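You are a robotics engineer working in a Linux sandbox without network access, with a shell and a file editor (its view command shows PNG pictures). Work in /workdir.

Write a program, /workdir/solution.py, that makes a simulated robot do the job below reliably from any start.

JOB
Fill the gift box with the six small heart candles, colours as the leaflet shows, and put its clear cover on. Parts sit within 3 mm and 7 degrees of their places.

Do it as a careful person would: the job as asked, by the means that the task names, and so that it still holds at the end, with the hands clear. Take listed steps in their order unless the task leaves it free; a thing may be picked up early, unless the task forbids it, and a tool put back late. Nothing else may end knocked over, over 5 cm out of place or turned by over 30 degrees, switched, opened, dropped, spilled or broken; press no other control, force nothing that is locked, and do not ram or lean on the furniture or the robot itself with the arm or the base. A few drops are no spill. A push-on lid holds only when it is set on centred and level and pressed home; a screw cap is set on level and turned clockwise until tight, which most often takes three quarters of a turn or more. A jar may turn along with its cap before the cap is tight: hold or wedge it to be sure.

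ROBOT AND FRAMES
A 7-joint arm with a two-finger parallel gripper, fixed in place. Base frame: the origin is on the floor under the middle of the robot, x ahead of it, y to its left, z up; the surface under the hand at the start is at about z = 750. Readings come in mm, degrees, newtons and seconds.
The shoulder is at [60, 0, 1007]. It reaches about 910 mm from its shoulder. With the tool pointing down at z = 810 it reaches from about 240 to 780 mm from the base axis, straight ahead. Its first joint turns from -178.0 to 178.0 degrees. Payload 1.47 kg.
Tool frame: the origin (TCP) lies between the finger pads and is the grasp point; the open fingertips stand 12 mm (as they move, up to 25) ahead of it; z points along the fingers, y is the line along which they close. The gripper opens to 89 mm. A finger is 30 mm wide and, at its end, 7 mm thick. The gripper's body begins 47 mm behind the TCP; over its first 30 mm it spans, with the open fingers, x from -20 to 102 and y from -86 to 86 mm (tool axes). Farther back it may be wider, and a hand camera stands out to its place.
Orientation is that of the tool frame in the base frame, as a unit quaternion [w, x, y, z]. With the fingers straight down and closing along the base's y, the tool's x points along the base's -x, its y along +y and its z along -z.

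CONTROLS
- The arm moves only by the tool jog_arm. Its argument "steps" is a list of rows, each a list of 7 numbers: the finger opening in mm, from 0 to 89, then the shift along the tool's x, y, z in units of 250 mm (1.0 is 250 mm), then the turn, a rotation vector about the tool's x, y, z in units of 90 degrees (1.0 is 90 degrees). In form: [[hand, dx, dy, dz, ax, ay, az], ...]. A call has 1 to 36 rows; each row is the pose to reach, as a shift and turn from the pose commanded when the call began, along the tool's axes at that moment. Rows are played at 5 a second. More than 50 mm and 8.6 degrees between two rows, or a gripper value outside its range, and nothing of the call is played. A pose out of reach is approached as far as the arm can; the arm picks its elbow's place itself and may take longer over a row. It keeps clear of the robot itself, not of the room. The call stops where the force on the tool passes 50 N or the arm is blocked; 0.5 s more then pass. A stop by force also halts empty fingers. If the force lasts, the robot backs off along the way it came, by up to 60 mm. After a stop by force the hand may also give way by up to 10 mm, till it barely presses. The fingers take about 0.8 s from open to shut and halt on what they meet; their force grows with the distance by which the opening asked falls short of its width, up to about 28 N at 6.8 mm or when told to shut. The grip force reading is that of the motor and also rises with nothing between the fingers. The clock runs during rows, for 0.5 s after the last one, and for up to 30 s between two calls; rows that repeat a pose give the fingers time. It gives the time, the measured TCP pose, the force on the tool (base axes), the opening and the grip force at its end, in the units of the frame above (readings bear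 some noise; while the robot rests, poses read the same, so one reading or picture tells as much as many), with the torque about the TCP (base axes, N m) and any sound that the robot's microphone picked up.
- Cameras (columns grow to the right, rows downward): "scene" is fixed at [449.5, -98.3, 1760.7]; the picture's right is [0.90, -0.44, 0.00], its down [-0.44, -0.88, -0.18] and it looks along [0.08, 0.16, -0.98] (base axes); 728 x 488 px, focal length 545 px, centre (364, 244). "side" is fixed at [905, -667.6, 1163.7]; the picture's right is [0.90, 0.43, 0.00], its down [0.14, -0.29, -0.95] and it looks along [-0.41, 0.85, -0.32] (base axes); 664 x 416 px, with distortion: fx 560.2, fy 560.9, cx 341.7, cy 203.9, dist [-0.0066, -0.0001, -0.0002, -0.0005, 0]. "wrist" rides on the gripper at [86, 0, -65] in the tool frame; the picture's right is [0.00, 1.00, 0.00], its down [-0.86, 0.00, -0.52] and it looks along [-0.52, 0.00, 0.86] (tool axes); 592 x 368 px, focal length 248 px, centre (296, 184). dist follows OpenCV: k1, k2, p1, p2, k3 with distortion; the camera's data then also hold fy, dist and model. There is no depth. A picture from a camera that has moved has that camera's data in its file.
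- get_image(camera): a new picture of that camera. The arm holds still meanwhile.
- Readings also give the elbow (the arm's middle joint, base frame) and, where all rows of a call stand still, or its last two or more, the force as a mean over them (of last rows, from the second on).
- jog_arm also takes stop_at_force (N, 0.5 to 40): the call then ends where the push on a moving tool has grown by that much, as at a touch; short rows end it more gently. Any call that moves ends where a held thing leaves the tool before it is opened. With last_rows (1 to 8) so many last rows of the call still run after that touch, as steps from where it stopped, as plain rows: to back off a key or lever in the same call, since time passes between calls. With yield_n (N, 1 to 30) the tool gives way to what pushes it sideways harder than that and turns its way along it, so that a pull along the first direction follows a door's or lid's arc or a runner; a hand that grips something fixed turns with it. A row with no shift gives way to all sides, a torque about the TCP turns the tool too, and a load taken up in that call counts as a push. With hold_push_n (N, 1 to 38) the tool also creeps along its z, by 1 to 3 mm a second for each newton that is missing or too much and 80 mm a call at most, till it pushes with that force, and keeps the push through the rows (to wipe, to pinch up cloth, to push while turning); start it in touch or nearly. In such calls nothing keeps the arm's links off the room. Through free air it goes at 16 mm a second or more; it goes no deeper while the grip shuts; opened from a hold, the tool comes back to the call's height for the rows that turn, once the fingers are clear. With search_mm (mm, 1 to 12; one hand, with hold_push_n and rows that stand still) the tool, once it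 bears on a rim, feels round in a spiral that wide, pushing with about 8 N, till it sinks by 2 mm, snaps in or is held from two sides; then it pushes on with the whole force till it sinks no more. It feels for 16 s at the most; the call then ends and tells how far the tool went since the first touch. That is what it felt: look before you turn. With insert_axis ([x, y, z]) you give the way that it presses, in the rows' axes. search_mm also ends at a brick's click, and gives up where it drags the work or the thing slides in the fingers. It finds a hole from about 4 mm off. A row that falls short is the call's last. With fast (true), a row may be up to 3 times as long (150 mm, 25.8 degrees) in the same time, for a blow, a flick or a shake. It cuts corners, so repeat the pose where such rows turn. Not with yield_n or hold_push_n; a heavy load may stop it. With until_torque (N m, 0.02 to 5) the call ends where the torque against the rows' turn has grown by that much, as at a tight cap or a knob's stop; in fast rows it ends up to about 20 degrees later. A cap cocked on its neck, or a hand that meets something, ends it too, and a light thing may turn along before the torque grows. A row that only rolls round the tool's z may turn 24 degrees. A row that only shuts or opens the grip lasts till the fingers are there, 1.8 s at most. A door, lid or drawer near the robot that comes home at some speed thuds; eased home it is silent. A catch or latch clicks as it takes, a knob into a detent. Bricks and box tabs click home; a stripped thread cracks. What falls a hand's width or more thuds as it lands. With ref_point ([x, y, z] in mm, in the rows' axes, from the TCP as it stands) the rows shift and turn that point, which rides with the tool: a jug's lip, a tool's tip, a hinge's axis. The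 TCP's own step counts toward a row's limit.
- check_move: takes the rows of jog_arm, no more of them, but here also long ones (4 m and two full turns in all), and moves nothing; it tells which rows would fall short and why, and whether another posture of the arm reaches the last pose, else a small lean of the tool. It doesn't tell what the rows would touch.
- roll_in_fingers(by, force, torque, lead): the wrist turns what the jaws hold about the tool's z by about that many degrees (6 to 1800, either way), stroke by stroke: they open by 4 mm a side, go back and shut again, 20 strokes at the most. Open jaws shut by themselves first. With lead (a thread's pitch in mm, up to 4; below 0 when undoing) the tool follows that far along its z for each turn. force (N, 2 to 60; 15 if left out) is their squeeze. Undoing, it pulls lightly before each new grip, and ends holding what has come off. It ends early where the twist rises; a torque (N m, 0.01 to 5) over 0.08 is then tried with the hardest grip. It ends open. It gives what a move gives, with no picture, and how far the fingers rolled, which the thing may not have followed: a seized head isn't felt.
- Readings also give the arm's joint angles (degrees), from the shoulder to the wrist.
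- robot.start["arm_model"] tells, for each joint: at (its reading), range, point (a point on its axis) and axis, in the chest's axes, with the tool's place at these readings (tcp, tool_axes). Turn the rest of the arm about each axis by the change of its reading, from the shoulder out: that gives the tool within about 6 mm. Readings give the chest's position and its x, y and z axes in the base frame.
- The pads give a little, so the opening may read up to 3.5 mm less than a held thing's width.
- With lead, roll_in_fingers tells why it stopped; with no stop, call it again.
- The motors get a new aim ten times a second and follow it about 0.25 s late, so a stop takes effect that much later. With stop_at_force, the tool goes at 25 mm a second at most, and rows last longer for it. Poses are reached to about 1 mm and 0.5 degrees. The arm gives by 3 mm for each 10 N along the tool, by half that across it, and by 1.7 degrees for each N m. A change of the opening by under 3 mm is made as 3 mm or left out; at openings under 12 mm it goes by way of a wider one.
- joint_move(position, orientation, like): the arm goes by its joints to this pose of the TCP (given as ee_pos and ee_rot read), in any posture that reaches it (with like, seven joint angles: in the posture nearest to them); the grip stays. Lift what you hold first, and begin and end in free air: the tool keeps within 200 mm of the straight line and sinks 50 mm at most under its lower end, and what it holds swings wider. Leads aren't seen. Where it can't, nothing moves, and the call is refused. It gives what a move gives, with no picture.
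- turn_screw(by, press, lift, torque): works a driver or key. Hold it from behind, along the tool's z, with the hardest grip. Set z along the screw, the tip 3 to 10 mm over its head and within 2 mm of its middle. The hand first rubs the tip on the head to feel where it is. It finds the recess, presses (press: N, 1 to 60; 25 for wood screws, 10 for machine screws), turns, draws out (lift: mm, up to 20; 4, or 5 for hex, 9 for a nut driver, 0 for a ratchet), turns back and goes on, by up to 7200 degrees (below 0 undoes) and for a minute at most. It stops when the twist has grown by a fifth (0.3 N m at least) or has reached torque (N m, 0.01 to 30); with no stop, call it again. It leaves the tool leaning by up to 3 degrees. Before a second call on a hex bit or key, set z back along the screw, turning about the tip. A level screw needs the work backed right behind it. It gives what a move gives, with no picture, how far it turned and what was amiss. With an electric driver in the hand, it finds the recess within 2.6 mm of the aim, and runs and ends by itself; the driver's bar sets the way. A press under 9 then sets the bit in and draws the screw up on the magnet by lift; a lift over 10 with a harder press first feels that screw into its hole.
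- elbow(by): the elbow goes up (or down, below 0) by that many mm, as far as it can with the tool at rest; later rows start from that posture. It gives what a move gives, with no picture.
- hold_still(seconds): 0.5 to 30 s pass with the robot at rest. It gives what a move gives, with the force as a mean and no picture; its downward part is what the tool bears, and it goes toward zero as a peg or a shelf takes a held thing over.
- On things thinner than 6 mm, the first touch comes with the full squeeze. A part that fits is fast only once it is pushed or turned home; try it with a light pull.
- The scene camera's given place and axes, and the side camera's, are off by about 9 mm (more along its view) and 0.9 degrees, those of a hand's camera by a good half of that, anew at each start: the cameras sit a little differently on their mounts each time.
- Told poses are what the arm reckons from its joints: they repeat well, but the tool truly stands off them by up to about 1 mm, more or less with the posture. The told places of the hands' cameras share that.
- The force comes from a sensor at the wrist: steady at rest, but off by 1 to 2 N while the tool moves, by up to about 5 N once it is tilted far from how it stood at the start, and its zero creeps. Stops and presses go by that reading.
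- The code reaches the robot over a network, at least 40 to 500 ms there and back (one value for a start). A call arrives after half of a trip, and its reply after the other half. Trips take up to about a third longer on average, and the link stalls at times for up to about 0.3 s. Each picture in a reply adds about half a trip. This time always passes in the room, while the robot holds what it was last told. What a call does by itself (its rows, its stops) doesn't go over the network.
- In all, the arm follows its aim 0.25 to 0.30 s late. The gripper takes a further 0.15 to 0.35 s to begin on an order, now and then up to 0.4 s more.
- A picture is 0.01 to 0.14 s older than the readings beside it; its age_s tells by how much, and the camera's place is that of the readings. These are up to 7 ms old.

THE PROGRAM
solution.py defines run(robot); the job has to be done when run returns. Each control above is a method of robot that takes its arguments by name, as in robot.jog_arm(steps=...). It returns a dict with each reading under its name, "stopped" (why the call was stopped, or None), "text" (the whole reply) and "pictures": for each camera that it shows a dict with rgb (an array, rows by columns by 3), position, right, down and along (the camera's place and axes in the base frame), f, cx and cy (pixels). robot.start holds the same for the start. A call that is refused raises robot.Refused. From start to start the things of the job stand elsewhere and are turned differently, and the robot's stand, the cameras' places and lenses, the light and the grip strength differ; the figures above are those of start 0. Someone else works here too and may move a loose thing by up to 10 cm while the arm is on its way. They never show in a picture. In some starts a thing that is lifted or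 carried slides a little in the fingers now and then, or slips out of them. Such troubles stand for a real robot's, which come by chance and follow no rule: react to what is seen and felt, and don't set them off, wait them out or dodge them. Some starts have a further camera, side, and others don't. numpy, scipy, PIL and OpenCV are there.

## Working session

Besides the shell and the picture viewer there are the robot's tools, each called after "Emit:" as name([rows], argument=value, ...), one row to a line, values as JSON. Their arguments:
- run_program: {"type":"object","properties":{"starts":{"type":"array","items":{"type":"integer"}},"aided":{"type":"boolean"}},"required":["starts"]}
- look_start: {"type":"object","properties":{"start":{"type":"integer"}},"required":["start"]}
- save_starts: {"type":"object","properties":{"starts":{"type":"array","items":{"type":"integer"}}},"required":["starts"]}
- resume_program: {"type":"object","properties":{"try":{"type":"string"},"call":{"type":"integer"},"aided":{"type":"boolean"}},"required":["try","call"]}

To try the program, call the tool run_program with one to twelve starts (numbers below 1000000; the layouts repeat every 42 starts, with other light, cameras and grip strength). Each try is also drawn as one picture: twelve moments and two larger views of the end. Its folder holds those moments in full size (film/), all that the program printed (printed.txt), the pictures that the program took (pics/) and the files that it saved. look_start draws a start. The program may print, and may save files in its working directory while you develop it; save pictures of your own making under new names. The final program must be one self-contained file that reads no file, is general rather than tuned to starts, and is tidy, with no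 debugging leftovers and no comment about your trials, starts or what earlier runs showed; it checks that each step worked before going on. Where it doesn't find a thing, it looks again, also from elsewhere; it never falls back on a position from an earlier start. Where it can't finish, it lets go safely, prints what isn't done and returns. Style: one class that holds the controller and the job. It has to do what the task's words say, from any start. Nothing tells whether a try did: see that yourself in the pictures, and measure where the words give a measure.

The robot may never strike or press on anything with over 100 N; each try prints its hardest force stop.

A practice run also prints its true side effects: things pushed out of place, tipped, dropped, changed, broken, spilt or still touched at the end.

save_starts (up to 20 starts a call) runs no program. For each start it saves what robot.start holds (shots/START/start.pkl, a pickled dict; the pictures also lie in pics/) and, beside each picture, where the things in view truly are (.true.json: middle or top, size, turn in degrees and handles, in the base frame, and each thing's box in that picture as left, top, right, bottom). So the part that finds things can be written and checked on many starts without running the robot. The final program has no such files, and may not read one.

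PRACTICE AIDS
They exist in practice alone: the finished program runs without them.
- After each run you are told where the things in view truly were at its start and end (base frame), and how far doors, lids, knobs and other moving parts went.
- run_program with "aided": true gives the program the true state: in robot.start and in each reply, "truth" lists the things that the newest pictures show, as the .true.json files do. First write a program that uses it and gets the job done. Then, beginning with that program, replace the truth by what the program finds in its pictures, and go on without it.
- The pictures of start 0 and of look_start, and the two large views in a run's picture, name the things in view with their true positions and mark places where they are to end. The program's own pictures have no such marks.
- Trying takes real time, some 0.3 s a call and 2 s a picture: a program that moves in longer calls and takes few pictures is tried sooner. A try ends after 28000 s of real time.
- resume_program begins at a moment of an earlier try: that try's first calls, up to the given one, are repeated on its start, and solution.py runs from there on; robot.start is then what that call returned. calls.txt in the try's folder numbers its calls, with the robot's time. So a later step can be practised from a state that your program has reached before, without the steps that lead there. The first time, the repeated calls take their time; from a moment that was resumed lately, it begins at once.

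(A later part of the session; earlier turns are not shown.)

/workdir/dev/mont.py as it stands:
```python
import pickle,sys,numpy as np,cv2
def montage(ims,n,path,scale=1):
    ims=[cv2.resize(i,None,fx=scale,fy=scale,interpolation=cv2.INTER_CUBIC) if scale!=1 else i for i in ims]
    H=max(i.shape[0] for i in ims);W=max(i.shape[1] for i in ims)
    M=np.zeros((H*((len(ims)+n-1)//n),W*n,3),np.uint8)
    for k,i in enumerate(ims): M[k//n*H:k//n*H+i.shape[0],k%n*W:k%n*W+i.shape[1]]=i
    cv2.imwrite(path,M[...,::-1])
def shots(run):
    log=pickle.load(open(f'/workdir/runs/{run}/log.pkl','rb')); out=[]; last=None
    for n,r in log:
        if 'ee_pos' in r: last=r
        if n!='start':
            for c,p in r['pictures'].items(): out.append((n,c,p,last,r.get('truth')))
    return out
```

```bash
cd /workdir; sed -n 800,1140p dev/job.py
```

```text
        hands[:, :3, 3] = target - (hands[:, :3, :3] @ aims[..., None])[..., 0]
        terrain, load = self.terrain(self.held), self.load()
        points = self.hand_points(WIDE_OPEN) if load is None else np.vstack([self.hand_points(WIDE_OPEN), load])
        cost = abs(yaws - wanted) / 30 + abs(tilts - tilt) / 10 + (distances - distance) / 40 + self.strain(hands)
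        cost[self.headroom(terrain.roomy, hands, points) < (25 if self.calibrated else 60)] = np.inf
        for k in np.argsort(cost)[:8]:
            if np.isfinite(cost[k]) and self.route(self.hand, hands[k], terrain, WIDE_OPEN, load) is not None:
                return self.travel(hands[k])
        raise RuntimeError("there is no place to look from")

    def rise_clear(self):
        """Takes the empty hand up and in, away from the table."""
        here = self.unwound(self.hand)
        if here[2] < TABLE + 240:
            place = self.shoulder + pose_of(yaw=self.heading(here[:3]))[:3, 0] * 400
            outward = self.heading(place)
            self.travel(pose_of(*place[:2], TABLE + 270, np.clip(here[3], outward - 120, outward + 120)))

    # ---- Surveying ----

    def survey(self, found):
        """Looks over the whole table, from one place after another, until found() holds."""
        self.rise_clear()
        for turn in (-65, 75):
            self.stand_by(turn)
            self.observe("scene")
            if found():
                return
        for turn in (0, 35, -35):
            self.stand_by(turn, 400, 150)
            self.observe()
            if found():
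                return

    def calibrate(self):
        """Finds how the wrist camera truly sits, from views of the box from all round."""
        views, seeds = [], []
        for along, distance, yaw, tilt in ((0, 300, 0, 30), (40, 240, -100, 0), (0, 210, 0, 0), (-40, 240, 100, 0)):
            self.visit(carried(self.box.pose, np.array([[along, 0, INSERT[2]]]))[0], distance, yaw, tilt)
            view = self.look()
            pose = self.find(view, "box", np.r_[self.box.pose[:2, 3], TABLE], 130)
            if pose is None or not self.fits(view, "box", pose):
                return
            if apart(pose, self.box.pose)[1] > 90:
                pose = pose @ pose_of(yaw=180)
            self.box.pose = pose_of(*pose[:2, 3], TABLE, coordinates(pose)[3])
            if self.leaflet.pose is None:
                self.leaflet.pose = self.find(view, "leaflet", self.middle, 550)
            views.append(view)
            seeds.append(pose)
        pose = self.fit("box", self.box.pose, views, FLAT, 4, mount=MOUNT, seeds=seeds)
        if not all(self.fits(view, "box", pose) for view in views):
            self.mount = np.eye(4)
            return
        if sum(self.way_round(view, "box", pose) for view in views) < 0:
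            pose = pose @ pose_of(yaw=180)
        self.box.pose, self.box.sure, self.calibrated = pose, True, True
        for view in views:
            self.take_in(view)

    def prepare(self):
        """Finds the parts, calibrates the wrist camera and reads the leaflet."""
        for _ in range(3):
            self.survey(lambda: self.box.pose is not None and self.leaflet.pose is not None)
            if self.box.pose is not None:
                self.calibrate()
            if self.calibrated:
                break
        else:
            raise RuntimeError("the box could not be found and measured")
        for yaw in (0, -50, 50, 0):
            if self.plan is None and self.leaflet.pose is not None:
                self.visit(carried(self.leaflet.pose, on_sheet([(0, -18)]))[0], 280, yaw, 40)
                self.observe()
            if self.plan is None and not self.leaflet.sure:
                self.survey(lambda: self.leaflet.pose is not None)
        if self.plan is None:
            raise RuntimeError("the leaflet could not be read")

    def confirm(self, thing):
        """Looks at a thing's last known place from near by."""
        for yaw in (None, -70, 70):
            self.visit(thing.pose[:3, 3] + (0, 0, 20), 250, yaw)
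            self.observe()
            if thing.sure or thing.kind in COLOURS and not any(candle is thing for candle in self.candles):
                return

    def locate(self, kind):
        """The measured things of a kind; they are looked for if there are none."""
        def known():
            return [thing for thing in (self.box, self.cover, *self.candles)
                    if thing.kind == kind and thing.pose is not None]

        for attempt in range(3):
            for thing in sorted(known(), key=lambda thing: norm(thing.pose[:3, 3] - self.hand[:3, 3])):
                if not any(other.sure for other in known()):
                    self.confirm(thing)
            if any(thing.sure for thing in known()):
                return [thing for thing in known() if thing.sure]
            if attempt < 2:
                self.survey(known)
        raise RuntimeError(f"no {kind} {'candle ' * (kind in COLOURS)}could be found")

    # ---- Choosing grips ----

    @staticmethod
    def grips(kind):
        """Hand poses in a thing's frame, with their widths, their costs and what they add for a final fit."""
        if kind == "cover":
            turns = range(-135, 181, 45)
        else:
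            turns = [side + aside for side in (-90, 90) for aside in range(-40, 41, 10)]
        found = []
        for turn, tilt in product(turns, range(-20, 56, 5)):
            pose, level = pose_of(yaw=turn, pitch=-tilt), pose_of(yaw=turn)[:3, :3]
            askew = abs(abs(turn) - 90)
            if kind == "cover":
                width, lowest, contact = {0: 50, 45: 46, 90: 28}[askew], COVER[2] + 2.5, np.array([0, 2.0, 0])
                cost, final = askew / 22, np.inf if askew == 45 else askew / 5
            else:
                outline = heart(180)[0] @ level
                ends = [outline[side * outline[:, 1] > (side * outline[:, 1]).max() - 0.5].mean(0) for side in (1, -1)]
                width, lowest, contact = CANDLE_WIDTH, 13 - min(abs(tilt) / 15, 1.3), level @ np.mean(ends, 0)
                cost, final = (askew / 25) ** 2, 0
            tip = fingertip(width)
            pose[:2, 3] = (contact - pose[:3, :3] @ (-np.clip(tilt / 3, -7, 7), 0, 5 - tip))[:2]
            pose[2, 3] = lowest - min((pose[:3, :3] @ (x, 0, -tip))[2] for x in (-15, 15))
            found.append((pose, width, cost + abs(tilt) / 8 + (tilt / 30) ** 2, final))
        return [np.array(column) for column in zip(*found)]

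    def resting_places(self, kind, terrain, near):
        """Free poses on the table for a thing, the nearest first."""
        spots = self.cells[::20, ::20].reshape(-1, 3)
        spots = spots[terrain.table[::20, ::20].ravel() > 0]
        spots = spots[np.argsort(norm(spots - near, axis=1))]
        poses = pose_of(*spots.T[..., None], np.arange(0, 360, 20)).reshape(-1, 4, 4)
        points = self.load_points(kind) * (1.05 if kind == "cover" else 1.6)
        taken = (terrain.roomy > 0) | (terrain.table == 0)
        return poses[~self.under(taken, poses, points)[0].any(1)][:900]

    def choose(self, things, goal):
        """The best thing and grip for a goal, and a place to put it down between if no grip serves both ends."""
        kind, options = things[0].kind, []
        grips, widths, costs, finals = self.grips(kind)
        wide, narrow = widths.max() + 14, widths.max() + 6
        for thing in things:
            terrain = self.terrain(thing)
            taking = costs + self.grip_cost(thing.pose @ grips, wide, terrain)
            fitting = finals + (self.grip_cost(goal @ grips, narrow, terrain) if goal is not None else np.inf)
            direct = taking + fitting
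            options += [(direct[k], thing, k, None, terrain) for k in np.argsort(direct)[:10]]
            places = self.resting_places(kind, terrain, thing.pose[:3, 3]) if direct.min() > 6 else []
            if len(places):
                first, second = np.argsort(taking)[:12], np.argsort(costs + fitting)[:6]
                leaving = taking[first] + self.grip_cost(places[:, None] @ grips[first], wide, terrain)
                again = (costs + fitting)[second] + self.grip_cost(places[:, None] @ grips[second], wide, terrain)
                way = norm(places[:, :3, 3] - thing.pose[:3, 3], axis=1) / 200
                total = leaving + (again.min(1) + way + 5)[:, None]
                for place, k in zip(*np.unravel_index(np.argsort(total, None)[:10], total.shape)):
                    options.append((total[place, k], thing, first[k], places[place], terrain))
        for cost, thing, k, place, terrain in sorted(options, key=lambda option: option[0]):
            ends = [raised(end @ grips[k], HOVER) for end in (thing.pose, goal if place is None else place)]
            load = carried(inv(grips[k]), self.load_points(kind))
            if np.isfinite(cost) and self.route(*ends, terrain, widths[k], load) is not None:
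                if self.route(self.hand, ends[0], self.terrain(), wide) is not None:
                    return SimpleNamespace(thing=thing, pose=grips[k], width=widths[k], opening=wide, place=place)
        raise RuntimeError(f"the {kind} {'candle ' * (kind in COLOURS)}is out of reach")

    # ---- Handling ----

    def approach(self, kind, slot):
        """Brings the open hand over a thing that is to go to a pose in the box's frame."""
        for _ in range(5):
            self.locate("box")
            grip = self.choose(self.locate(kind), self.box.pose @ slot)
            expected = grip.thing.pose
            self.opening = grip.opening
            self.travel(raised(expected @ grip.pose, HOVER))
            view = self.observe()
            for thing in (self.cover, *self.candles):
                if thing.kind == kind and thing.sure and self.fits(view, kind, thing.pose):
                    distance, angle = apart(thing.pose, expected)
                    if distance < 5 and angle < 6:
                        grip.thing = thing
                        return grip
        raise RuntimeError("the part did not stay where it was seen")

    def pick(self, grip):
        thing, hand = grip.thing, grip.thing.pose @ grip.pose
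        self.shift(raised(hand, 28))
        if self.lower(hand, 6) > 2.5:
            raise RuntimeError("the fingers met something on their way down")
        self.set_fingers(grip.width - 16)
        if abs(self.state["grip_width"] - grip.width) > 4:
            raise RuntimeError("the fingers did not close on the part")
        view = self.look()
        pose = self.fit(thing.kind, thing.pose, [view], FLAT)
        if not self.fits(view, thing.kind, pose):
            raise RuntimeError("the part is not in the fingers as meant")
        thing.in_hand, self.held = inv(view.hand) @ pose, thing
        self.forget(thing)
        self.shift(raised(self.hand, 25))

    def held_pose(self, view):
        """Measures how the held thing lies in the fingers now."""
        thing = self.held
        pose = self.fit(thing.kind, view.hand @ thing.in_hand, [view], IN_HAND, 2)
        if not self.fits(view, thing.kind, pose):
            pose = self.fit(thing.kind, view.hand @ thing.in_hand, [view], np.multiply(IN_HAND, 4), 8)
        if not self.fits(view, thing.kind, pose):
            raise RuntimeError("the part has shifted too far in the fingers")
        thing.in_hand = inv(view.hand) @ pose
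        return pose

    def release(self):
        thing, self.held = self.held, None
        thing.pose = self.hand @ thing.in_hand
        self.set_fingers(self.state["grip_width"] + 7)
        self.shift(raised(self.hand, HOVER))

    def put_down(self, place):
        """Sets the held thing on the table."""
        thing = self.held
        self.travel(raised(place, HOVER) @ inv(thing.in_hand))
        self.lower(raised(place, -12) @ inv(thing.in_hand), 4)
        self.release()
        thing.pose = place
        self.observe()

    def insert(self, slot, depth):
        """Lines the held thing up over its pose in the box's frame, which lies depth below a rim, and seats it."""
        self.travel(raised(self.box.pose @ slot, HOVER) @ inv(self.held.in_hand))
        touches = 0
        for _ in range(10):
            view = self.observe()
            if not self.box.sure:
                self.confirm(self.box)
                self.travel(raised(self.box.pose @ slot, HOVER) @ inv(self.held.in_hand))
                continue
            goal = self.box.pose @ slot
            pose = self.held_pose(view)
            grasp = inv(pose) @ self.hand
            aside, angle = norm(pose[:2, 3] - goal[:2, 3]), apart(pose, goal)[1]
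            if aside > 10 or angle > 10:
                self.travel(raised(goal, HOVER) @ grasp)
            elif aside > 1.5 or angle > 2 or pose[2, 3] > goal[2, 3] + depth + 12:
                self.shift(raised(goal, max(pose[2, 3] - goal[2, 3], depth + 7)) @ grasp)
                self.shift(raised(goal, depth + 7) @ grasp)
            else:
                self.shift(raised(goal, depth + 4) @ grasp)
                if self.lower(raised(goal, -3) @ grasp, 4) - 3 < depth / 2 - 1:
                    return self.release()
                touches += 1
                self.shift(raised(self.hand, 9))
                if touches == 3:
                    break
        raise RuntimeError("the part did not go into its place")

    def sits(self, kind, slot):
        """Looks whether a thing rests at its pose in the box's frame."""
        for yaw in ("here", None, -70, 70):
            if yaw != "here":
                self.visit((self.box.pose @ slot)[:3, 3], 220, yaw)
            view = self.observe()
            pose = self.fit(kind, self.box.pose @ slot, [view], FLAT, 3)
            distance, angle = apart(pose, self.box.pose @ slot)
            if self.box.sure and self.fits(view, kind, pose) and distance < 2.6 and angle < 6:
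                return True
        return False

    def let_go(self):
        """Puts down whatever is held, on a free place if one is in reach, and lifts the open hand."""
        if self.held:
            terrain, grip = self.terrain(self.held), inv(self.held.in_hand)
            places = self.resting_places(self.held.kind, terrain, self.hand[:3, 3])
            cost = self.grip_cost(places @ grip, self.state["grip_width"] + 7, terrain)
            cost += norm(places[:, :3, 3] - self.hand[:3, 3], axis=1) / 100
            for k in np.argsort(cost)[:3]:
                try:
                    if self.held and np.isfinite(cost[k]):
                        return self.put_down(places[k])
                except RuntimeError as trouble:
                    print("Could not put the part down:", trouble)
        if self.held:
            self.lower(raised(self.hand, TABLE + 25 - self.hand[2, 3]), 4)
            return self.release()
        self.set_fingers(max(self.state["grip_width"] + 8, self.opening))
        self.jog(self.line(raised(self.hand, max(TABLE + 100 - self.hand[2, 3], 5)), 20))

    # ---- The job ----

    def bring(self, kind, slot, depth, mark):
        """Puts a thing at its pose in the box's frame; mark(bool) records whether it is there."""
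        for _ in range(8):
            try:
                grip = self.approach(kind, slot)
                self.pick(grip)
                if grip.place is not None:
                    self.put_down(grip.place)
                    continue
                self.insert(slot, depth)
                mark(True)
                if self.sits(kind, slot):
                    return
                mark(False)
                raise RuntimeError("the part does not sit in its place")
            except RuntimeError as trouble:
                print(f"Setback with the {kind} {'candle' * (kind in COLOURS)}: {trouble}")
                self.let_go()
                self.observe()
        raise RuntimeError("there were too many setbacks")

    def fill_pocket(self, k):
        self.bring(self.plan[k], pose_of(*POCKETS[k], POCKET_FLOOR), INSERT[2] - POCKET_FLOOR,
                   lambda there: self.filled.__setitem__(k, there))

    def put_cover_on(self):
        self.bring("cover", pose_of(z=COVER_SEAT), INSERT[2] - COVER_SEAT,
                   lambda there: setattr(self, "covered", there))

    def work(self):
        try:
            self.prepare()
            for k in range(len(POCKETS)):
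                self.fill_pocket(k)
            self.put_cover_on()
            self.rise_clear()
            print("The box is filled and its cover is on.")
        except (RuntimeError, self.robot.Refused) as trouble:
            print(f"Stopped: {trouble}. Not done: {self.filled.count(False)} candles"
                  f"{'' if self.covered else ' and the cover'}.")


def run(robot):
    GiftBoxJob(robot).work()
```

```bash
cd /workdir; cat dev/build.sh dev/debug_tail.py dev/rep.py dev/t2.py; cat runs/008_start24/printed.txt | head -150
```

```text
#!/bin/bash
cd /workdir/dev
if [ "$1" = final ]; then cp job.py ../solution.py; else cat job.py debug_tail.py > ../solution.py; fi
[ "$1" = verbose ] && sed -i 's/^VERBOSE = False/VERBOSE = True/' ../solution.py
python -c "import ast;ast.parse(open('/workdir/solution.py').read())" && wc -l ../solution.py


# ======== development wrapper (not part of the final program) ========
import pickle as _pk, time as _time, traceback as _tb, zlib as _zl
np.set_printoptions(precision=1, suppress=True, linewidth=200)


class _Spy:
    def __init__(s, robot):
        s._r = robot; s.start = robot.start; s.Refused = robot.Refused; s.n = 0; s.truth = robot.start.get('truth'); s.clock = 0

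    def __getattr__(s, name):
        def call(**kw):
            s.n += 1
            r = getattr(s._r, name)(**kw)
            if 'truth' in r: s.truth = r['truth']
            if 'clock' in r:
                s.clock = r['clock']
                if VERBOSE or r['stopped'] or name != 'jog_arm':
                    print(f"  [{s.n}] {name} n={len(kw.get('steps', []))} t={r['clock']} pos={r['ee_pos']} w={r['grip_width']} F={r['contact_force']} q={np.round(r['joint angles']).astype(int).tolist()} {(r['stopped'] or '')[:70]}")
                for word in ('thud', 'click', 'crack', 'sound', 'heard'):
                    if word in r['text']: print('  SOUND', [l for l in r['text'].split('\n') if word in l]); break
            return r
        return call


class _Debug(GiftBoxJob):
    def __init__(s, robot):
        s.log = []; s.step = ''
        super().__init__(robot)

    def view_of(s, picture, wrist):
        v = super().view_of(picture, wrist)
        p = dict(picture); p['rgb'] = cv2.imencode('.png', np.asarray(picture['rgb']))[1]
        snap = lambda t: (t.kind, t.pose, t.sure, t.in_hand)
        s.log.append(dict(n=s.robot.n, step=s.step, picture=p, wrist=wrist, state={k: x for k, x in s.state.items() if k not in ('pictures', 'truth')},
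                          truth=s.robot.truth, mount=s.mount, things=[snap(t) for t in (s.box, s.cover, s.leaflet, *s.candles)],
                          held=s.held and snap(s.held), filled=list(s.filled), covered=s.covered, plan=s.plan))
        return v

    def versus(s, kind, pose):
        c = coordinates(pose); c[2] -= TABLE
        name = dict(box='heart gift box').get(kind, kind)
        ts = [t for t in s.robot.truth or [] if name in t['name']]
        if not ts: return f"{kind}{c}"
        mid = carried(pose, np.array([[0, 0, dict(box=9.5, cover=30).get(kind, 12)]]))[0]
        t = min(ts, key=lambda t: norm(mid - t['centre']))
        return f"{kind}{c} err{mid - t['centre']} yaw{(c[3] - t['yaw'] + 180) % 360 - 180:.1f} tilt{t['tilt']}"

    def calibrate(s):
        super().calibrate()
        print('CAL', s.calibrated, np.round(coordinates(s.mount), 2).tolist(), s.versus('box', s.box.pose), 'leaflet', s.leaflet.sure, s.leaflet.pose is not None and coordinates(s.leaflet.pose))
        for t in (s.cover, *s.candles):
            if t.pose is not None: print('   ', t.sure, s.versus(t.kind, t.pose))

    def choose(s, things, goal):
        t = _time.process_time(); g = super().choose(things, goal)
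        print(f'[{s.robot.n}] CHOOSE', g.thing.kind, coordinates(g.thing.pose)[[0, 1, 3]], 'grip', coordinates(g.pose)[3:5], 'stage', None if g.place is None else coordinates(g.place)[[0, 1, 3]], f'{_time.process_time() - t:.1f}s')
        return g

    def pick(s, grip):
        s.step = 'pick'; print('  hover', s.versus(grip.thing.kind, grip.thing.pose))
        super().pick(grip); print('  held w', s.state['grip_width'], 'vs plan', coordinates(grip.pose @ s.held.in_hand))

    def held_pose(s, view):
        before = view.hand @ s.held.in_hand
        p = super().held_pose(view); m = s.match(view, s.held.kind, p, 1)
        print(f'  [{s.robot.n}] inhand change', coordinates(inv(before) @ p), f'sup{m.support:.2f}/{m.sight:.2f}', s.versus(s.held.kind, p), '|', s.versus('box', s.box.pose), f"{s.match(view, 'box', s.box.pose, 1).support:.2f}")
        return p

    def lower(s, goal, force):
        r = super().lower(goal, force); print(f'  lower left {r:.1f}'); return r

    def insert(s, *a):
        s.step = 'insert'; return super().insert(*a)

    def approach(s, *a):
        s.step = 'approach'; return super().approach(*a)

    def put_down(s, *a):
        s.step = 'put_down'; return super().put_down(*a)

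    def observe(s, *a):
        s.last_view = super().observe(*a); return s.last_view

    def sits(s, kind, slot):
        s.step = 'sits'; r = super().sits(kind, slot)
        p = s.fit(kind, s.box.pose @ slot, [s.last_view], FLAT, 3); m = s.match(s.last_view, kind, p, 1)
        print(f'  [{s.robot.n}] SITS', r, coordinates(inv(s.box.pose @ slot) @ p)[[0, 1, 3]], f'sup{m.support:.2f}/{m.sight:.2f}', s.versus(kind, p), 't', s.robot.clock)
        return r


VERBOSE = False


def run(robot):
    job = _Debug(_Spy(robot))
    try:
        job.work()
    except Exception:
        print(_tb.format_exc())
    finally:
        _pk.dump(dict(start={k: v for k, v in robot.start.items() if k != 'truth'}, log=job.log, table=job.table), open('log.pkl', 'wb'))
        print('calls', job.robot.n, 'clock', job.robot.clock, 'cpu', round(_time.process_time()))
import sys,pickle,glob,numpy as np,cv2
from types import SimpleNamespace
import job as JB
from job import *
from mont import montage
np.set_printoptions(precision=1,suppress=True,linewidth=200)
def load(run):
    if isinstance(run,int) or run.isdigit(): run=glob.glob(f'/workdir/runs/{int(run):03d}_*')[0].split('/')[-1]
    D=pickle.load(open(f'/workdir/runs/{run}/log.pkl','rb')); return D
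def restore(D,e,mount=True):
    J=GiftBoxJob(SimpleNamespace(start=D['start'])); J.state=e['state']; J.mount=e['mount']; J.calibrated=not np.allclose(e['mount'],np.eye(4))
    T=[J.thing(k,p,s) for k,p,s,h in e['things']]
    J.box,J.cover,J.leaflet=T[:3]; J.candles=T[3:]; J.filled=list(e['filled']); J.covered=e['covered']; J.plan=e['plan']; J.table=D['table'].copy()
    if e['held']:
        k,p,s,h=e['held']; J.held=J.cover if k=='cover' else J.thing(k,p,s); J.held.in_hand=h
    p=dict(e['picture']); p['rgb']=cv2.imdecode(p['rgb'],1)
    v=J.view_of(p,e['wrist']); v.rgb=p['rgb']
    return J,v
def at(D,n): return [e for e in D['log'] if e['n']==n][0]
def draw(J,v,kind,pose,K=4,size=560,base=None,reach=1,text=''):
    E=J.outline(kind,(inv(pose)@J.camera(v))[:3,3]); u=J.project(v,carried(pose,E[:,:3])); m=J.match(v,kind,pose,reach)
    c=J.project(v,carried(pose,np.array([[0,0,dict(box=19,cover=42).get(kind,12.)]])))[0]
    M=np.array([[K,0,size/2-K*c[0]],[0,K,size/2-K*c[1]]],float)
    src=v.rgb if base is None else base
    src=(src*(0.6+0.4*v.open[...,None])).astype(np.uint8)
    im=cv2.warpAffine(src,M,(size,size),flags=cv2.INTER_CUBIC)
    for p in u: cv2.circle(im,tuple(np.round(M@[*p,1]).astype(int)),1,(255,255,0),-1)
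    for p in m.pixels: cv2.circle(im,tuple(np.round(M@[*p,1]).astype(int)),1,(0,255,0),-1)
    cv2.putText(im,f'{text} sup{m.support:.2f} sight{m.sight:.2f}',(5,15),0,.5,(255,255,255))
    return im
def truth_pose(J,e,kind,near):
    name=dict(box='heart gift box').get(kind,kind)
    t=min([t for t in e['truth'] if name in t['name']],key=lambda t:norm(np.array(t['centre'])-near))
    return pose_of(*t['centre'][:2],t['centre'][2]-dict(box=9,cover=30).get(kind,12),t['yaw']),t
from rep import *
import time
D=load(8)
for e in D['log'][1:]:
    J,v=restore(D,e); J.mount=D['log'][-1]['mount']; J.calibrated=True; out=[]
    for t in e['truth']:
        if 'candle' not in t['name'] or t['centre'][2]!=762 or t['tilt']: continue
        kind=t['name'].split()[1]; p=pose_of(*t['centre'][:2],750,t['yaw']); d=norm(J.camera(v)[:3,3]-p[:3,3])
        if J.match(v,kind,p,1).sight<.6 or d>450: continue
        q=J.find(v,kind,p[:3,3]+[4,-3,0],12); f=J.fit(kind,p,[v],FLAT,4)
        out.append(f"{kind[0]}{d:.0f} "+('NONE' if q is None else f"{coordinates(inv(p)@q)[[0,1,3]]}")+f" {J.support(v,kind,f):.2f}")
    print(e['n'],e['step'],' | '.join(out))
ims=[]
for ns in[(29,32,35),(35,38,44)]:
    Vs=[restore(D,at(D,n)) for n in ns if any(e['n']==n for e in D['log'])]; J=Vs[-1][0]; t0=time.time()
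    p=J.find_askew([v for _,v in Vs],'red',np.array([470,70,750])); print(len(Vs),time.time()-t0,p is not None and (coordinates(p),carried(p,np.array([[0,0,12.]])),np.degrees(np.arccos(p[2,2]))),[t for t in at(D,ns[0])['truth'] if 'red' in t['name']][0])
    ims+=[draw(J,v,'red',p,size=400,K=3) for _,v in Vs]
montage(ims,3,'v/a.png')
  [1] joint_move n=0 t=3.7 pos=[251.5, -268.4, 1020.0] w=88.8 F=[0.0, -0.4, -0.3] q=[-55, -29, 0, 136, 0, 74, 0] 
  [3] jog_arm n=16 t=9.8 pos=[484.4, 59.5, 966.7] w=88.8 F=[-0.2, 0.0, 0.0] q=[14, -22, -13, 147, 27, 35, -63] 
  [5] jog_arm n=20 t=15.1 pos=[517.0, 164.7, 930.2] w=88.8 F=[-0.2, 0.1, -0.2] q=[-10, 6, 31, 117, -4, 58, 108] 
  [7] elbow n=0 t=16.8 pos=[516.9, 164.7, 930.2] w=88.8 F=[-0.2, 0.2, -0.1] q=[-10, 6, 31, 117, -4, 58, 108] 
  [8] jog_arm n=16 t=20.8 pos=[530.4, 124.7, 902.3] w=88.8 F=[-0.2, 0.2, 0.0] q=[-22, 9, 39, 119, -8, 54, 6] 
  [10] elbow n=0 t=22.4 pos=[530.4, 124.7, 902.4] w=88.8 F=[-0.1, 0.2, 0.0] q=[-22, 9, 39, 119, -8, 54, 6] 
  [11] jog_arm n=16 t=26.5 pos=[583.7, 103.7, 929.4] w=88.8 F=[-0.1, -0.1, 0.0] q=[-33, 20, 49, 105, -17, 62, -94] 
CAL True [0.75, 6.04, 4.74, -0.21, -0.24, 0.66] box[545.4 132.9   0.  -41.5   0.    0. ] err[ 0.4 -1.1  0.5] yaw-0.5 tilt0 leaflet False [854.2  43.2 750.  -43.3   0.    0. ]
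    True cover[692.3 -92.3   0.   46.7   0.    0. ] err[-0.7 -0.3  0. ] yaw-0.3 tilt0
    False red[ 417.3  265.7    0.  -111.2    0.     0. ] err[ 1.3 -1.3  0. ] yaw-0.2 tilt0
    False purple[314.9 114.2   0.   38.8   0.    0. ] err[-0.1  0.2  0. ] yaw-0.2 tilt0
    True purple[492.2 411.3   0.  -30.8   0.    0. ] err[-4.8 -3.7  0. ] yaw-124.8 tilt0
    True teal[ 341.8  224.6    0.  -112.6    0.     0. ] err[ 0.8 -0.4  0. ] yaw-1.6 tilt0
    True red[495.2 -33.4   0.   -1.4   0.    0. ] err[0.2 0.6 0. ] yaw-0.4 tilt0
    True teal[ 425.    40.8    0.  -168.7    0.     0. ] err[ 0.  -1.2  0. ] yaw3.3 tilt0
  [13] elbow n=0 t=29.0 pos=[583.8, 103.7, 929.5] w=88.8 F=[-0.1, 0.1, -0.1] q=[-21, 17, 36, 106, -11, 61, -98] 
  [14] jog_arm n=20 t=34.0 pos=[733.9, 90.8, 974.1] w=88.8 F=[0.0, -0.2, 0.0] q=[17, 22, -7, 100, -35, 29, 58] 
  [15] jog_arm n=2 t=35.2 pos=[741.5, 90.1, 975.4] w=88.8 F=[-0.3, -0.1, 0.1] q=[21, 24, -10, 97, -39, 34, 68] 
The leaflet shows ['red', 'purple', 'teal'] behind ['teal', 'red', 'purple']
[16] CHOOSE red [495.2 -33.4  -1.4] grip [110.   0.] stage None 0.1s
  [17] jog_arm n=20 t=40.6 pos=[495.8, -25.2, 831.1] w=60.8 F=[0.2, -0.1, 0.2] q=[-29, 7, 26, 134, -4, 40, -108] 
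  [18] jog_arm n=1 t=41.7 pos=[495.7, -25.4, 831.2] w=60.8 F=[0.1, 0.0, 0.1] q=[-29, 7, 26, 134, -4, 40, -108] 
  hover red[495.1 -33.7   0.   -0.4   0.    0. ] err[0.1 0.3 0. ] yaw0.6 tilt0
  [20] jog_arm n=2 t=43.4 pos=[495.9, -25.9, 814.2] w=60.8 F=[-0.1, 0.0, 0.0] q=[-28, 9, 25, 135, -6, 37, -108] 
  [21] jog_arm n=8 t=45.7 pos=[495.8, -26.0, 785.7] w=60.8 F=[-0.1, -0.1, 0.2] q=[-27, 14, 24, 136, -10, 32, -106] 
  lower left -0.4
  [22] jog_arm n=4 t=47.9 pos=[495.8, -26.0, 785.9] w=46.8 F=[0.2, 0.0, 0.4] q=[-27, 14, 24, 136, -10, 32, -106] 
  [24] jog_arm n=3 t=49.7 pos=[495.7, -25.9, 811.1] w=46.8 F=[0.1, 0.0, -0.4] q=[-28, 10, 25, 135, -7, 36, -108] 
  held w 46.8 vs plan [-1.   0.5  0.4  0.2 -0.1  0. ]
  [25] elbow n=0 t=50.8 pos=[495.8, -25.9, 811.1] w=46.8 F=[-0.1, 0.1, -0.2] q=[-28, 10, 25, 135, -7, 36, -108] 
  [26] jog_arm n=10 t=52.8 pos=[511.3, 125.3, 833.1] w=30.8 F=[0.0, -0.2, 0.1] q=[-12, 12, 28, 127, -9, 42, -61] stopped in row 7: the held thing left the tool; the commanded pose is 
Setback with the red candle: the part slipped out of the fingers
  [27] jog_arm n=4 t=54.8 pos=[511.5, 125.3, 833.2] w=38.8 F=[0.1, 0.0, -0.1] q=[-12, 12, 28, 127, -9, 42, -61] 
  [28] jog_arm n=1 t=55.8 pos=[511.9, 125.7, 849.8] w=38.8 F=[0.0, 0.1, 0.1] q=[-12, 10, 28, 127, -7, 44, -62] 
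  [30] elbow n=0 t=57.5 pos=[510.9, 125.1, 849.6] w=38.8 F=[0.0, 0.0, 0.1] q=[-12, 10, 28, 127, -7, 44, -62] 
  [31] jog_arm n=6 t=59.5 pos=[490.5, 55.8, 942.9] w=38.8 F=[-0.3, 0.0, -0.1] q=[-17, -6, 24, 127, 3, 58, -77] 
[32] CHOOSE red [481.   59.3  -3.8] grip [50.  0.] stage None 0.1s
  [33] elbow n=0 t=61.2 pos=[490.6, 56.1, 943.0] w=38.8 F=[0.0, 0.2, -0.1] q=[-17, -6, 24, 127, 3, 58, -77] 
  [34] jog_arm n=7 t=63.5 pos=[477.6, 64.2, 831.1] w=60.8 F=[0.1, -0.2, 0.3] q=[-17, 4, 26, 137, -3, 39, -35] 
  [36] elbow n=0 t=65.1 pos=[477.6, 64.1, 831.4] w=60.8 F=[0.0, -0.3, 0.1] q=[-17, 4, 26, 137, -3, 39, -35] 
  [37] jog_arm n=7 t=67.3 pos=[484.1, 60.9, 942.2] w=60.8 F=[0.0, 0.0, -0.1] q=[-17, -7, 24, 128, 4, 58, -48] 
[38] CHOOSE red [480.9  59.7  -6.1] grip [50.  0.] stage None 0.1s
  [39] elbow n=0 t=69.1 pos=[484.0, 60.9, 942.1] w=60.8 F=[0.0, -0.1, 0.0] q=[-17, -7, 24, 129, 4, 58, -48] 
  [40] jog_arm n=7 t=71.4 pos=[477.4, 64.3, 830.9] w=60.8 F=[0.2, 0.1, -0.2] q=[-16, 4, 25, 137, -3, 39, -33] 
  [42] elbow n=0 t=73.0 pos=[477.4, 64.3, 831.2] w=60.8 F=[0.3, 0.0, -0.1] q=[-16, 4, 25, 137, -2, 39, -33] 
  [43] jog_arm n=7 t=75.2 pos=[484.5, 60.9, 943.1] w=60.8 F=[-0.2, 0.0, -0.3] q=[-16, -7, 24, 128, 3, 58, -32] 
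[44] CHOOSE red [ 417.3  265.3 -111.2] grip [110.   0.] stage None 0.2s
  [45] elbow n=0 t=77.1 pos=[484.5, 60.9, 943.0] w=60.8 F=[-0.2, 0.0, -0.1] q=[-16, -7, 24, 128, 3, 58, -32] 
  [46] jog_arm n=10 t=80.0 pos=[424.9, 262.8, 831.7] w=60.8 F=[-0.2, -0.1, 0.0] q=[-6, 11, 41, 132, -10, 40, 45] 
  hover red[ 417.2  265.7    0.  -111.     0.     0. ] err[ 1.2 -1.3  0. ] yaw-0.0 tilt0
  [48] jog_arm n=2 t=81.7 pos=[424.7, 261.6, 813.6] w=60.8 F=[-0.1, 0.0, -0.1] q=[-4, 14, 40, 132, -14, 39, 47] 
  [49] jog_arm n=7 t=84.0 pos=[424.4, 262.3, 785.8] w=60.8 F=[-0.3, 0.0, -0.1] q=[-2, 18, 37, 133, -19, 34, 51] 
  lower left -0.3
  [50] jog_arm n=4 t=86.2 pos=[424.5, 262.4, 786.1] w=46.8 F=[-0.2, -0.3, 0.3] q=[-2, 18, 37, 133, -19, 34, 51] 
  [52] jog_arm n=3 t=88.0 pos=[425.0, 262.1, 811.5] w=46.8 F=[-0.2, -0.1, -0.5] q=[-4, 14, 39, 132, -14, 38, 47] 
  held w 46.8 vs plan [-0.3 -1.  -0.1 -0.4  0.  -0.1]
  [53] elbow n=0 t=89.1 pos=[424.8, 262.1, 811.2] w=46.8 F=[-0.3, -0.1, -0.6] q=[-4, 14, 39, 132, -14, 38, 47] 
  [54] jog_arm n=12 t=92.4 pos=[522.3, 210.9, 840.0] w=46.8 F=[-0.2, -0.1, -0.3] q=[-19, 24, 47, 117, -23, 48, -28] 
  [55] inhand change [ 0.1 -0.6 -0.6  0.7 -0.2 -0. ] sup0.98/0.73 red[516.3 204.   53.4 -40.9  -0.   -0.1] err[ 0.4 -1.  -0.6] yaw0.1 tilt0 | box[545.2 133.1   0.  -41.5   0.    0. ] err[ 0.2 -0.9  0.5] yaw-0.5 tilt0 0.99
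  [56] jog_arm n=2 t=94.0 pos=[520.5, 211.4, 839.6] w=46.8 F=[-0.1, 0.0, -0.4] q=[-19, 24, 47, 118, -23, 48, -28] 
  [57] jog_arm n=3 t=95.5 pos=[521.2, 211.4, 812.6] w=46.8 F=[0.0, 0.0, -0.3] q=[-17, 26, 44, 118, -26, 45, -25] 
  [58] inhand change [-0.3  1.3  0.9 -0.1 -0.  -2. ] sup0.80/0.72 red[516.  206.   27.  -41.6  -0.1  -1.9] err[1.3 0.3 1. ] yaw0.4 tilt0 | box[545.5 132.8   0.  -41.5   0.    0. ] err[ 0.5 -1.2  0.5] yaw-0.5 tilt0 0.89
  [59] jog_arm n=2 t=97.1 pos=[519.5, 209.1, 812.9] w=46.8 F=[-0.2, 0.0, -0.4] q=[-19, 25, 45, 121, -25, 42, -26] 
  [60] jog_arm n=2 t=98.3 pos=[519.6, 209.3, 812.0] w=46.8 F=[0.1, 0.1, -0.2] q=[-19, 26, 45, 121, -25, 42, -26] 
  [61] inhand change [-0.   0.  -0.  -0.1  0.1 -0.1] sup0.79/0.72 red[515.2 204.7  25.7 -41.8   0.3  -0.2] err[1.3 0.7 0.7] yaw0.2 tilt2 | box[545.6 133.1   0.  -41.5   0.    0. ] err[ 0.6 -0.9  0.5] yaw-0.5 tilt0 0.85
  [62] jog_arm n=2 t=100.0 pos=[520.2, 208.9, 809.2] w=46.8 F=[-0.1, 0.1, -0.4] q=[-19, 25, 44, 121, -26, 40, -26] 
  [63] jog_arm n=5 t=102.1 pos=[520.1, 210.4, 795.5] w=46.8 F=[0.0, -0.1, 0.2] q=[-17, 27, 43, 121, -28, 40, -25] stopped in row 5: the force on the tool changed by as much as was aske
  lower left 3.2
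  [64] jog_arm n=4 t=104.1 pos=[519.6, 209.0, 795.4] w=53.6 F=[0.1, 0.0, -0.1] q=[-17, 27, 43, 121, -28, 39, -25] 
  [65] jog_arm n=4 t=105.7 pos=[519.4, 209.8, 840.0] w=53.6 F=[0.0, 0.0, -0.4] q=[-21, 22, 47, 120, -21, 45, -29] 
  [67] elbow n=0 t=107.5 pos=[519.6, 209.6, 840.4] w=53.6 F=[-0.2, 0.0, -0.1] q=[-12, 19, 38, 120, -15, 43, -33] 
  [68] jog_arm n=5 t=109.3 pos=[514.2, 198.5, 903.6] w=53.6 F=[-0.1, 0.1, -0.1] q=[-15, 12, 40, 117, -9, 55, -39] 
  [69] SITS True [ 0.5 -1.1 -0.2] sup0.79/1.00 red[514.8 203.5   9.  -41.7   0.    0. ] err[ 0.8 -0.5  0. ] yaw0.3 tilt0 t 109.3
[69] CHOOSE purple [490.9 409.4 -29.6] grip [-70.   0.] stage None 0.2s
  [70] elbow n=0 t=111.1 pos=[514.2, 198.6, 903.5] w=53.6 F=[-0.2, 0.0, -0.2] q=[-15, 12, 40, 117, -9, 55, -39] 
  [71] jog_arm n=20 t=116.0 pos=[498.2, 387.6, 843.1] w=60.4 F=[0.2, 0.2, -0.2] q=[26, 31, 18, 98, -12, 53, 127] 
  [72] jog_arm n=5 t=117.8 pos=[495.4, 416.7, 831.3] w=60.4 F=[-0.1, -0.1, -0.2] q=[32, 35, 14, 93, -10, 54, 149] 
[73] CHOOSE purple [496.9 414.6  93.8] grip [-90.   0.] stage None 0.2s
  [74] jog_arm n=16 t=122.5 pos=[485.9, 413.4, 831.5] w=60.4 F=[0.0, 0.1, 0.1] q=[18, 36, 33, 95, -24, 55, 55] 
  hover purple[496.5 413.8   0.   93.4   0.    0. ] err[-0.5 -1.2  0. ] yaw-0.6 tilt0
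  [76] jog_arm n=2 t=124.1 pos=[486.5, 412.9, 814.0] w=60.4 F=[-0.1, -0.2, -0.2] q=[18, 38, 32, 96, -24, 53, 56] 
  [77] jog_arm n=7 t=126.3 pos=[486.6, 413.1, 785.6] w=60.4 F=[-0.3, 0.0, -0.1] q=[19, 41, 30, 96, -26, 50, 57] 
  lower left -0.5
  [78] jog_arm n=4 t=128.5 pos=[486.6, 413.2, 786.0] w=46.8 F=[-0.1, 0.0, 0.6] q=[19, 41, 30, 96, -26, 50, 57] 
Setback with the purple candle: the part is not in the fingers as meant
  [80] jog_arm n=4 t=130.9 pos=[486.6, 413.2, 786.1] w=55.2 F=[-0.1, 0.0, 0.1] q=[19, 41, 30, 96, -26, 50, 57] 
  [81] jog_arm n=4 t=132.5 pos=[486.9, 413.2, 850.1] w=55.2 F=[0.4, -0.4, 0.1] q=[16, 36, 34, 94, -23, 58, 55] 
[82] CHOOSE purple [496.7 413.7  95.5] grip [-90.   0.] stage None 0.2s
  [83] elbow n=0 t=134.4 pos=[486.8, 413.3, 849.8] w=55.2 F=[-0.1, 0.1, 0.0] q=[24, 33, 25, 94, -16, 56, 51] 
  [84] jog_arm n=3 t=135.8 pos=[486.3, 412.5, 830.9] w=61.2 F=[0.0, 0.0, 0.0] q=[23, 35, 25, 96, -17, 54, 49] 
  hover purple[496.8 413.6   0.   94.6   0.    0. ] err[-0.2 -0.4  0. ] yaw0.6 tilt0
  [86] jog_arm n=2 t=137.6 pos=[487.2, 412.5, 814.5] w=61.2 F=[-0.1, -0.2, -0.1] q=[24, 36, 24, 96, -18, 52, 51] 
  [87] jog_arm n=8 t=139.9 pos=[486.7, 413.1, 785.6] w=61.2 F=[-0.2, 0.1, 0.1] q=[25, 39, 23, 97, -19, 48, 51] 
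  lower left -0.5
  [88] jog_arm n=4 t=142.2 pos=[486.7, 413.3, 785.8] w=46.8 F=[-0.1, 0.0, 0.2] q=[25, 39, 23, 97, -19, 48, 52] 
Setback with the purple candle: the part is not in the fingers as meant
  [90] jog_arm n=4 t=144.5 pos=[486.7, 413.3, 785.8] w=55.2 F=[-0.1, 0.2, 0.1] q=[25, 39, 23, 97, -19, 48, 52] 
  [91] jog_arm n=4 t=146.1 pos=[486.6, 413.3, 849.9] w=55.2 F=[-0.2, -0.5, -0.2] q=[24, 33, 25, 95, -16, 55, 50] 
[92] CHOOSE purple [314.4 117.3 147.3] grip [-70.  20.] stage None 0.1s
  [93] elbow n=0 t=148.1 pos=[486.8, 413.4, 850.4] w=55.2 F=[-0.2, -0.1, -0.2] q=[37, 31, 8, 95, -5, 54, 43] 
  [94] jog_arm n=14 t=151.7 pos=[308.8, 110.9, 833.4] w=61.2 F=[0.0, -0.1, 0.1] q=[22, -14, 12, 155, -13, 54, -35] 
[95] CHOOSE purple [314.7 113.4  38.9] grip [-60.  20.] stage None 0.1s
  [96] jog_arm n=16 t=156.4 pos=[311.5, 119.6, 834.0] w=61.2 F=[-0.2, 0.0, -0.1] q=[11, -12, 6, 152, 16, 56, 27] 
  hover purple[314.7 113.7   0.   39.6   0.    0. ] err[-0.3 -0.3  0. ] yaw0.6 tilt0
  [98] jog_arm n=2 t=158.2 pos=[310.9, 119.4, 816.2] w=61.2 F=[0.0, -0.1, -0.1] q=[11, -9, 6, 153, 16, 53, 26] 
  [99] jog_arm n=7 t=160.3 pos=[312.1, 119.8, 788.5] w=61.2 F=[-0.1, -0.1, 0.1] q=[11, -4, 6, 154, 17, 47, 25] 
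  lower left -0.1
  [100] jog_arm n=4 t=162.5 pos=[312.2, 119.8, 788.8] w=46.4 F=[-0.1, -0.1, 0.4] q=[11, -4, 6, 154, 17, 47, 25] 
  [102] jog_arm n=3 t=164.3 pos=[311.7, 119.8, 813.9] w=46.4 F=[0.1, -0.1, -0.6] q=[11, -8, 6, 153, 16, 52, 26] 
  held w 46.4 vs plan [ 0.   1.9 -0.2  0.8  0.1  0.1]
  [103] jog_arm n=13 t=166.0 pos=[386.6, 131.3, 823.8] w=31.2 F=[0.1, -0.2, -0.4] q=[9, 0, 4, 142, 22, 51, 41] stopped in row 5: the held thing left the tool; the commanded pose is 
Setback with the purple candle: the part slipped out of the fingers
  [104] jog_arm n=4 t=168.0 pos=[386.9, 131.2, 823.9] w=39.2 F=[-0.1, -0.2, -0.1] q=[9, 0, 4, 142, 22, 51, 41] 
  [105] jog_arm n=2 t=169.2 pos=[386.8, 131.1, 849.8] w=39.2 F=[0.3, 0.1, -0.1] q=[8, -3, 4, 141, 20, 56, 42] 
[106] CHOOSE purple [ 492.8  419.5 -127. ] grip [-80.   0.] stage None 0.2s
  [107] jog_arm n=20 t=174.7 pos=[471.3, 340.7, 837.0] w=61.2 F=[-0.2, -0.4, 0.2] q=[19, 25, 24, 109, -18, 53, -49] 
  [108] jog_arm n=9 t=177.3 pos=[499.7, 413.8, 830.2] w=61.2 F=[-0.1, -0.3, -0.2] q=[17, 39, 33, 92, -24, 57, -95] 
[109] CHOOSE purple [497.5 413.6  93.8] grip [-90.   0.] stage None 0.3s
  [110] elbow n=0 t=179.3 pos=[499.4, 414.3, 830.4] w=61.2 F=[0.4, -0.5, 0.1] q=[22, 37, 27, 92, -20, 55, -98] 
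  [111] jog_arm n=20 t=184.4 pos=[472.8, 396.5, 830.6] w=61.2 F=[0.3, 0.1, 0.2] q=[31, 29, 14, 102, -9, 50, 39] 
  [112] jog_arm n=2 t=185.6 pos=[487.1, 413.3, 831.7] w=61.2 F=[0.1, -0.2, 0.0] q=[33, 33, 13, 96, -9, 53, 45] 
[113] CHOOSE purple [334.9 122.2  35.5] grip [-50.  10.] stage None 0.1s
  [114] jog_arm n=13 t=189.6 pos=[334.7, 127.6, 832.7] w=61.2 F=[0.0, 0.0, 0.1] q=[16, -13, 6, 154, 10, 48, 29] 
  hover purple[335.1 121.9   0.   34.5   0.    0. ] err[ 0.1 -0.1  0. ] yaw-0.5 tilt0
  [116] jog_arm n=2 t=191.3 pos=[334.5, 127.7, 815.6] w=61.2 F=[-0.1, -0.1, 0.0] q=[16, -10, 6, 155, 10, 44, 30] 
  [117] jog_arm n=7 t=193.5 pos=[335.3, 126.9, 787.8] w=61.2 F=[-0.2, -0.1, 0.0] q=[16, -5, 6, 156, 11, 38, 28] 
  lower left 0.1
  [118] jog_arm n=4 t=195.7 pos=[335.3, 126.8, 788.0] w=46.4 F=[-0.3, -0.4, 0.3] q=[16, -5, 6, 156, 11, 38, 28] 
  [120] jog_arm n=3 t=197.8 pos=[335.7, 126.9, 812.3] w=31.2 F=[0.0, -0.1, -0.3] q=[16, -9, 6, 155, 10, 43, 29] stopped in row 3: the held thing left the tool; the commanded pose is 
Setback with the purple candle: the part slipped out of the fingers
  [121] jog_arm n=4 t=199.5 pos=[335.6, 126.9, 812.2] w=39.2 F=[0.1, -0.2, -0.2] q=[16, -9, 6, 155, 10, 43, 29] 
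  [122] jog_arm n=2 t=200.7 pos=[335.4, 127.0, 850.6] w=39.2 F=[0.2, -0.1, -0.2] q=[15, -16, 6, 153, 10, 51, 30] 
[123] CHOOSE purple [340.9 120.3  36.2] grip [-60.  10.] stage None 0.1s
  [124] jog_arm n=4 t=203.0 pos=[338.4, 125.8, 832.2] w=61.2 F=[0.3, -0.1, 0.1] q=[14, -13, 6, 154, 12, 47, 35] 
  hover purple[341.  120.9   0.   37.4   0.    0. ] err[ 0.  -0.1  0. ] yaw0.4 tilt0
  [126] jog_arm n=2 t=204.8 pos=[337.6, 127.6, 815.9] w=61.2 F=[0.0, -0.2, 0.1] q=[15, -10, 7, 155, 11, 43, 35] 
  [127] jog_arm n=8 t=207.2 pos=[338.5, 126.3, 787.9] w=61.2 F=[0.1, -0.3, 0.2] q=[15, -5, 6, 156, 13, 37, 33] 
  lower left 0.2
  [128] jog_arm n=4 t=209.1 pos=[338.4, 126.2, 788.1] w=46.4 F=[0.3, -0.5, 0.7] q=[15, -5, 6, 156, 13, 37, 33] 
  [130] jog_arm n=3 t=210.9 pos=[338.2, 126.3, 812.8] w=46.4 F=[0.1, -0.2, -0.4] q=[14, -9, 6, 155, 12, 43, 34] 
  held w 46.4 vs plan [ 0.2  1.5 -0.4  0.8 -0.1 -0.3]
  [131] jog_arm n=13 t=214.5 pos=[572.0, 161.2, 843.0] w=46.4 F=[0.2, -0.5, 0.0] q=[15, 18, 0, 116, 14, 41, 107] 
  [132] inhand change [-0.3 -0.7  0.3 -2.3 -0.3  0.2] sup0.81/0.69 purple[567.3 157.2  54.5 -43.7  -0.5   0.5] err[ 0.1 -0.8  0.5] yaw-0.7 tilt0 | box[545.7 133.4   0.  -41.6   0.    0. ] err[ 0.7 -0.6  0.5] yaw-0.6 tilt0 0.81
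  [133] jog_arm n=2 t=216.1 pos=[572.3, 162.4, 842.5] w=46.4 F=[0.1, -0.2, -0.4] q=[14, 19, 0, 115, 14, 42, 105] 
  [134] jog_arm n=3 t=217.5 pos=[573.5, 163.0, 814.3] w=46.4 F=[0.0, -0.2, -0.1] q=[14, 22, 1, 116, 14, 39, 104] 
  [135] inhand change [ 1.  -1.9  1.3 -2.  -0.7  0.1] sup0.90/0.67 purple[568.3 156.6  27.9 -43.4  -0.9  -0.1] err[ 0.2 -3.2  1.9] yaw-2.4 tilt0 | box[545.8 133.8   0.  -41.6   0.    0. ] err[ 0.8 -0.2  0.5] yaw-0.6 tilt0 0.73
  [136] jog_arm n=2 t=219.2 pos=[573.5, 165.6, 814.4] w=46.4 F=[0.3, -0.1, -0.4] q=[14, 23, 1, 115, 15, 39, 102] 
  [137] jog_arm n=2 t=220.4 pos=[573.6, 164.5, 812.8] w=46.4 F=[0.1, -0.2, -0.2] q=[14, 23, 1, 115, 15, 40, 102] 
  [138] inhand change [ 0.3 -0.1  0.2  0.1 -0.3 -0.6] sup0.85/0.67 purple[568.1 157.9  26.5 -41.7  -0.4  -0.9] err[ 0.2 -2.9  2.5] yaw-2.7 tilt1 | box[545.7 133.6   0.  -41.6   0.    0. ] err[ 0.7 -0.4  0.5] yaw-0.6 tilt0 0.71
  [139] jog_arm n=2 t=222.1 pos=[573.5, 164.6, 809.4] w=46.4 F=[0.4, -0.1, -0.1] q=[13, 23, 2, 115, 16, 39, 101] 
```

View /workdir/start0/pics/000_side.png

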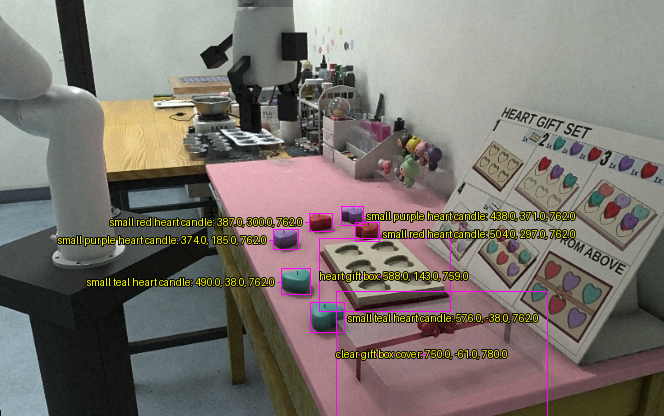

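```bash
cd /workdir; ls runs/008_start24; cat shots/24/pics/*scene*.true.json | head -c 2500
```

```text
calls.txt
film
film.png
log.pkl
pics
printed.txt
solution.py
{"time_s": 0.0, "things": [{"name": "heart gift box", "centre": [545.0, 134.0, 759.0], "size": [224.0, 154.0, 19.0], "yaw": -41.0, "tilt": 0, "foot_top_z": [750.0, 769.0], "box": [294, 273, 424, 385]}, {"name": "small red heart candle", "centre": [495.0, -34.0, 762.0], "size": [47.0, 46.0, 24.0], "yaw": -1.0, "tilt": 0, "foot_top_z": [750.0, 774.0], "box": [286, 260, 310, 284]}, {"name": "small purple heart candle", "centre": [497.0, 415.0, 762.0], "size": [47.0, 46.0, 24.0], "yaw": 94.0, "tilt": 0, "foot_top_z": [750.0, 774.0], "box": [485, 352, 511, 378]}, {"name": "small teal heart candle", "centre": [425.0, 42.0, 762.0], "size": [47.0, 46.0, 24.0], "yaw": -172.0, "tilt": 0, "foot_top_z": [750.0, 774.0], "box": [331, 248, 352, 266]}, {"name": "small teal heart candle", "centre": [341.0, 225.0, 762.0], "size": [47.0, 46.0, 24.0], "yaw": -111.0, "tilt": 0, "foot_top_z": [750.0, 774.0], "box": [427, 248, 450, 272]}, {"name": "small red heart candle", "centre": [416.0, 267.0, 762.0], "size": [47.0, 46.0, 24.0], "yaw": -111.0, "tilt": 0, "foot_top_z": [750.0, 774.0], "box": [430, 289, 454, 313]}, {"name": "small purple heart candle", "centre": [315.0, 114.0, 762.0], "size": [47.0, 46.0, 24.0], "yaw": 39.0, "tilt": 0, "foot_top_z": [750.0, 774.0], "box": [387, 212, 411, 236]}, {"name": "clear gift box cover", "centre": [693.0, -92.0, 780.0], "size": [219.0, 149.0, 60.0], "yaw": 47.0, "tilt": 0, "foot_top_z": [750.0, 810.0], "box": [171, 279, 278, 410]}, {"name": "gift box leaflet", "centre": [790.0, 183.0, 883.0], "size": [420.0, 193.0, 265.0], "yaw": -43.0, "tilt": 0, "foot_top_z": [750.0, 1015.0], "box": [205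, 365, 457, 488]}]}
```

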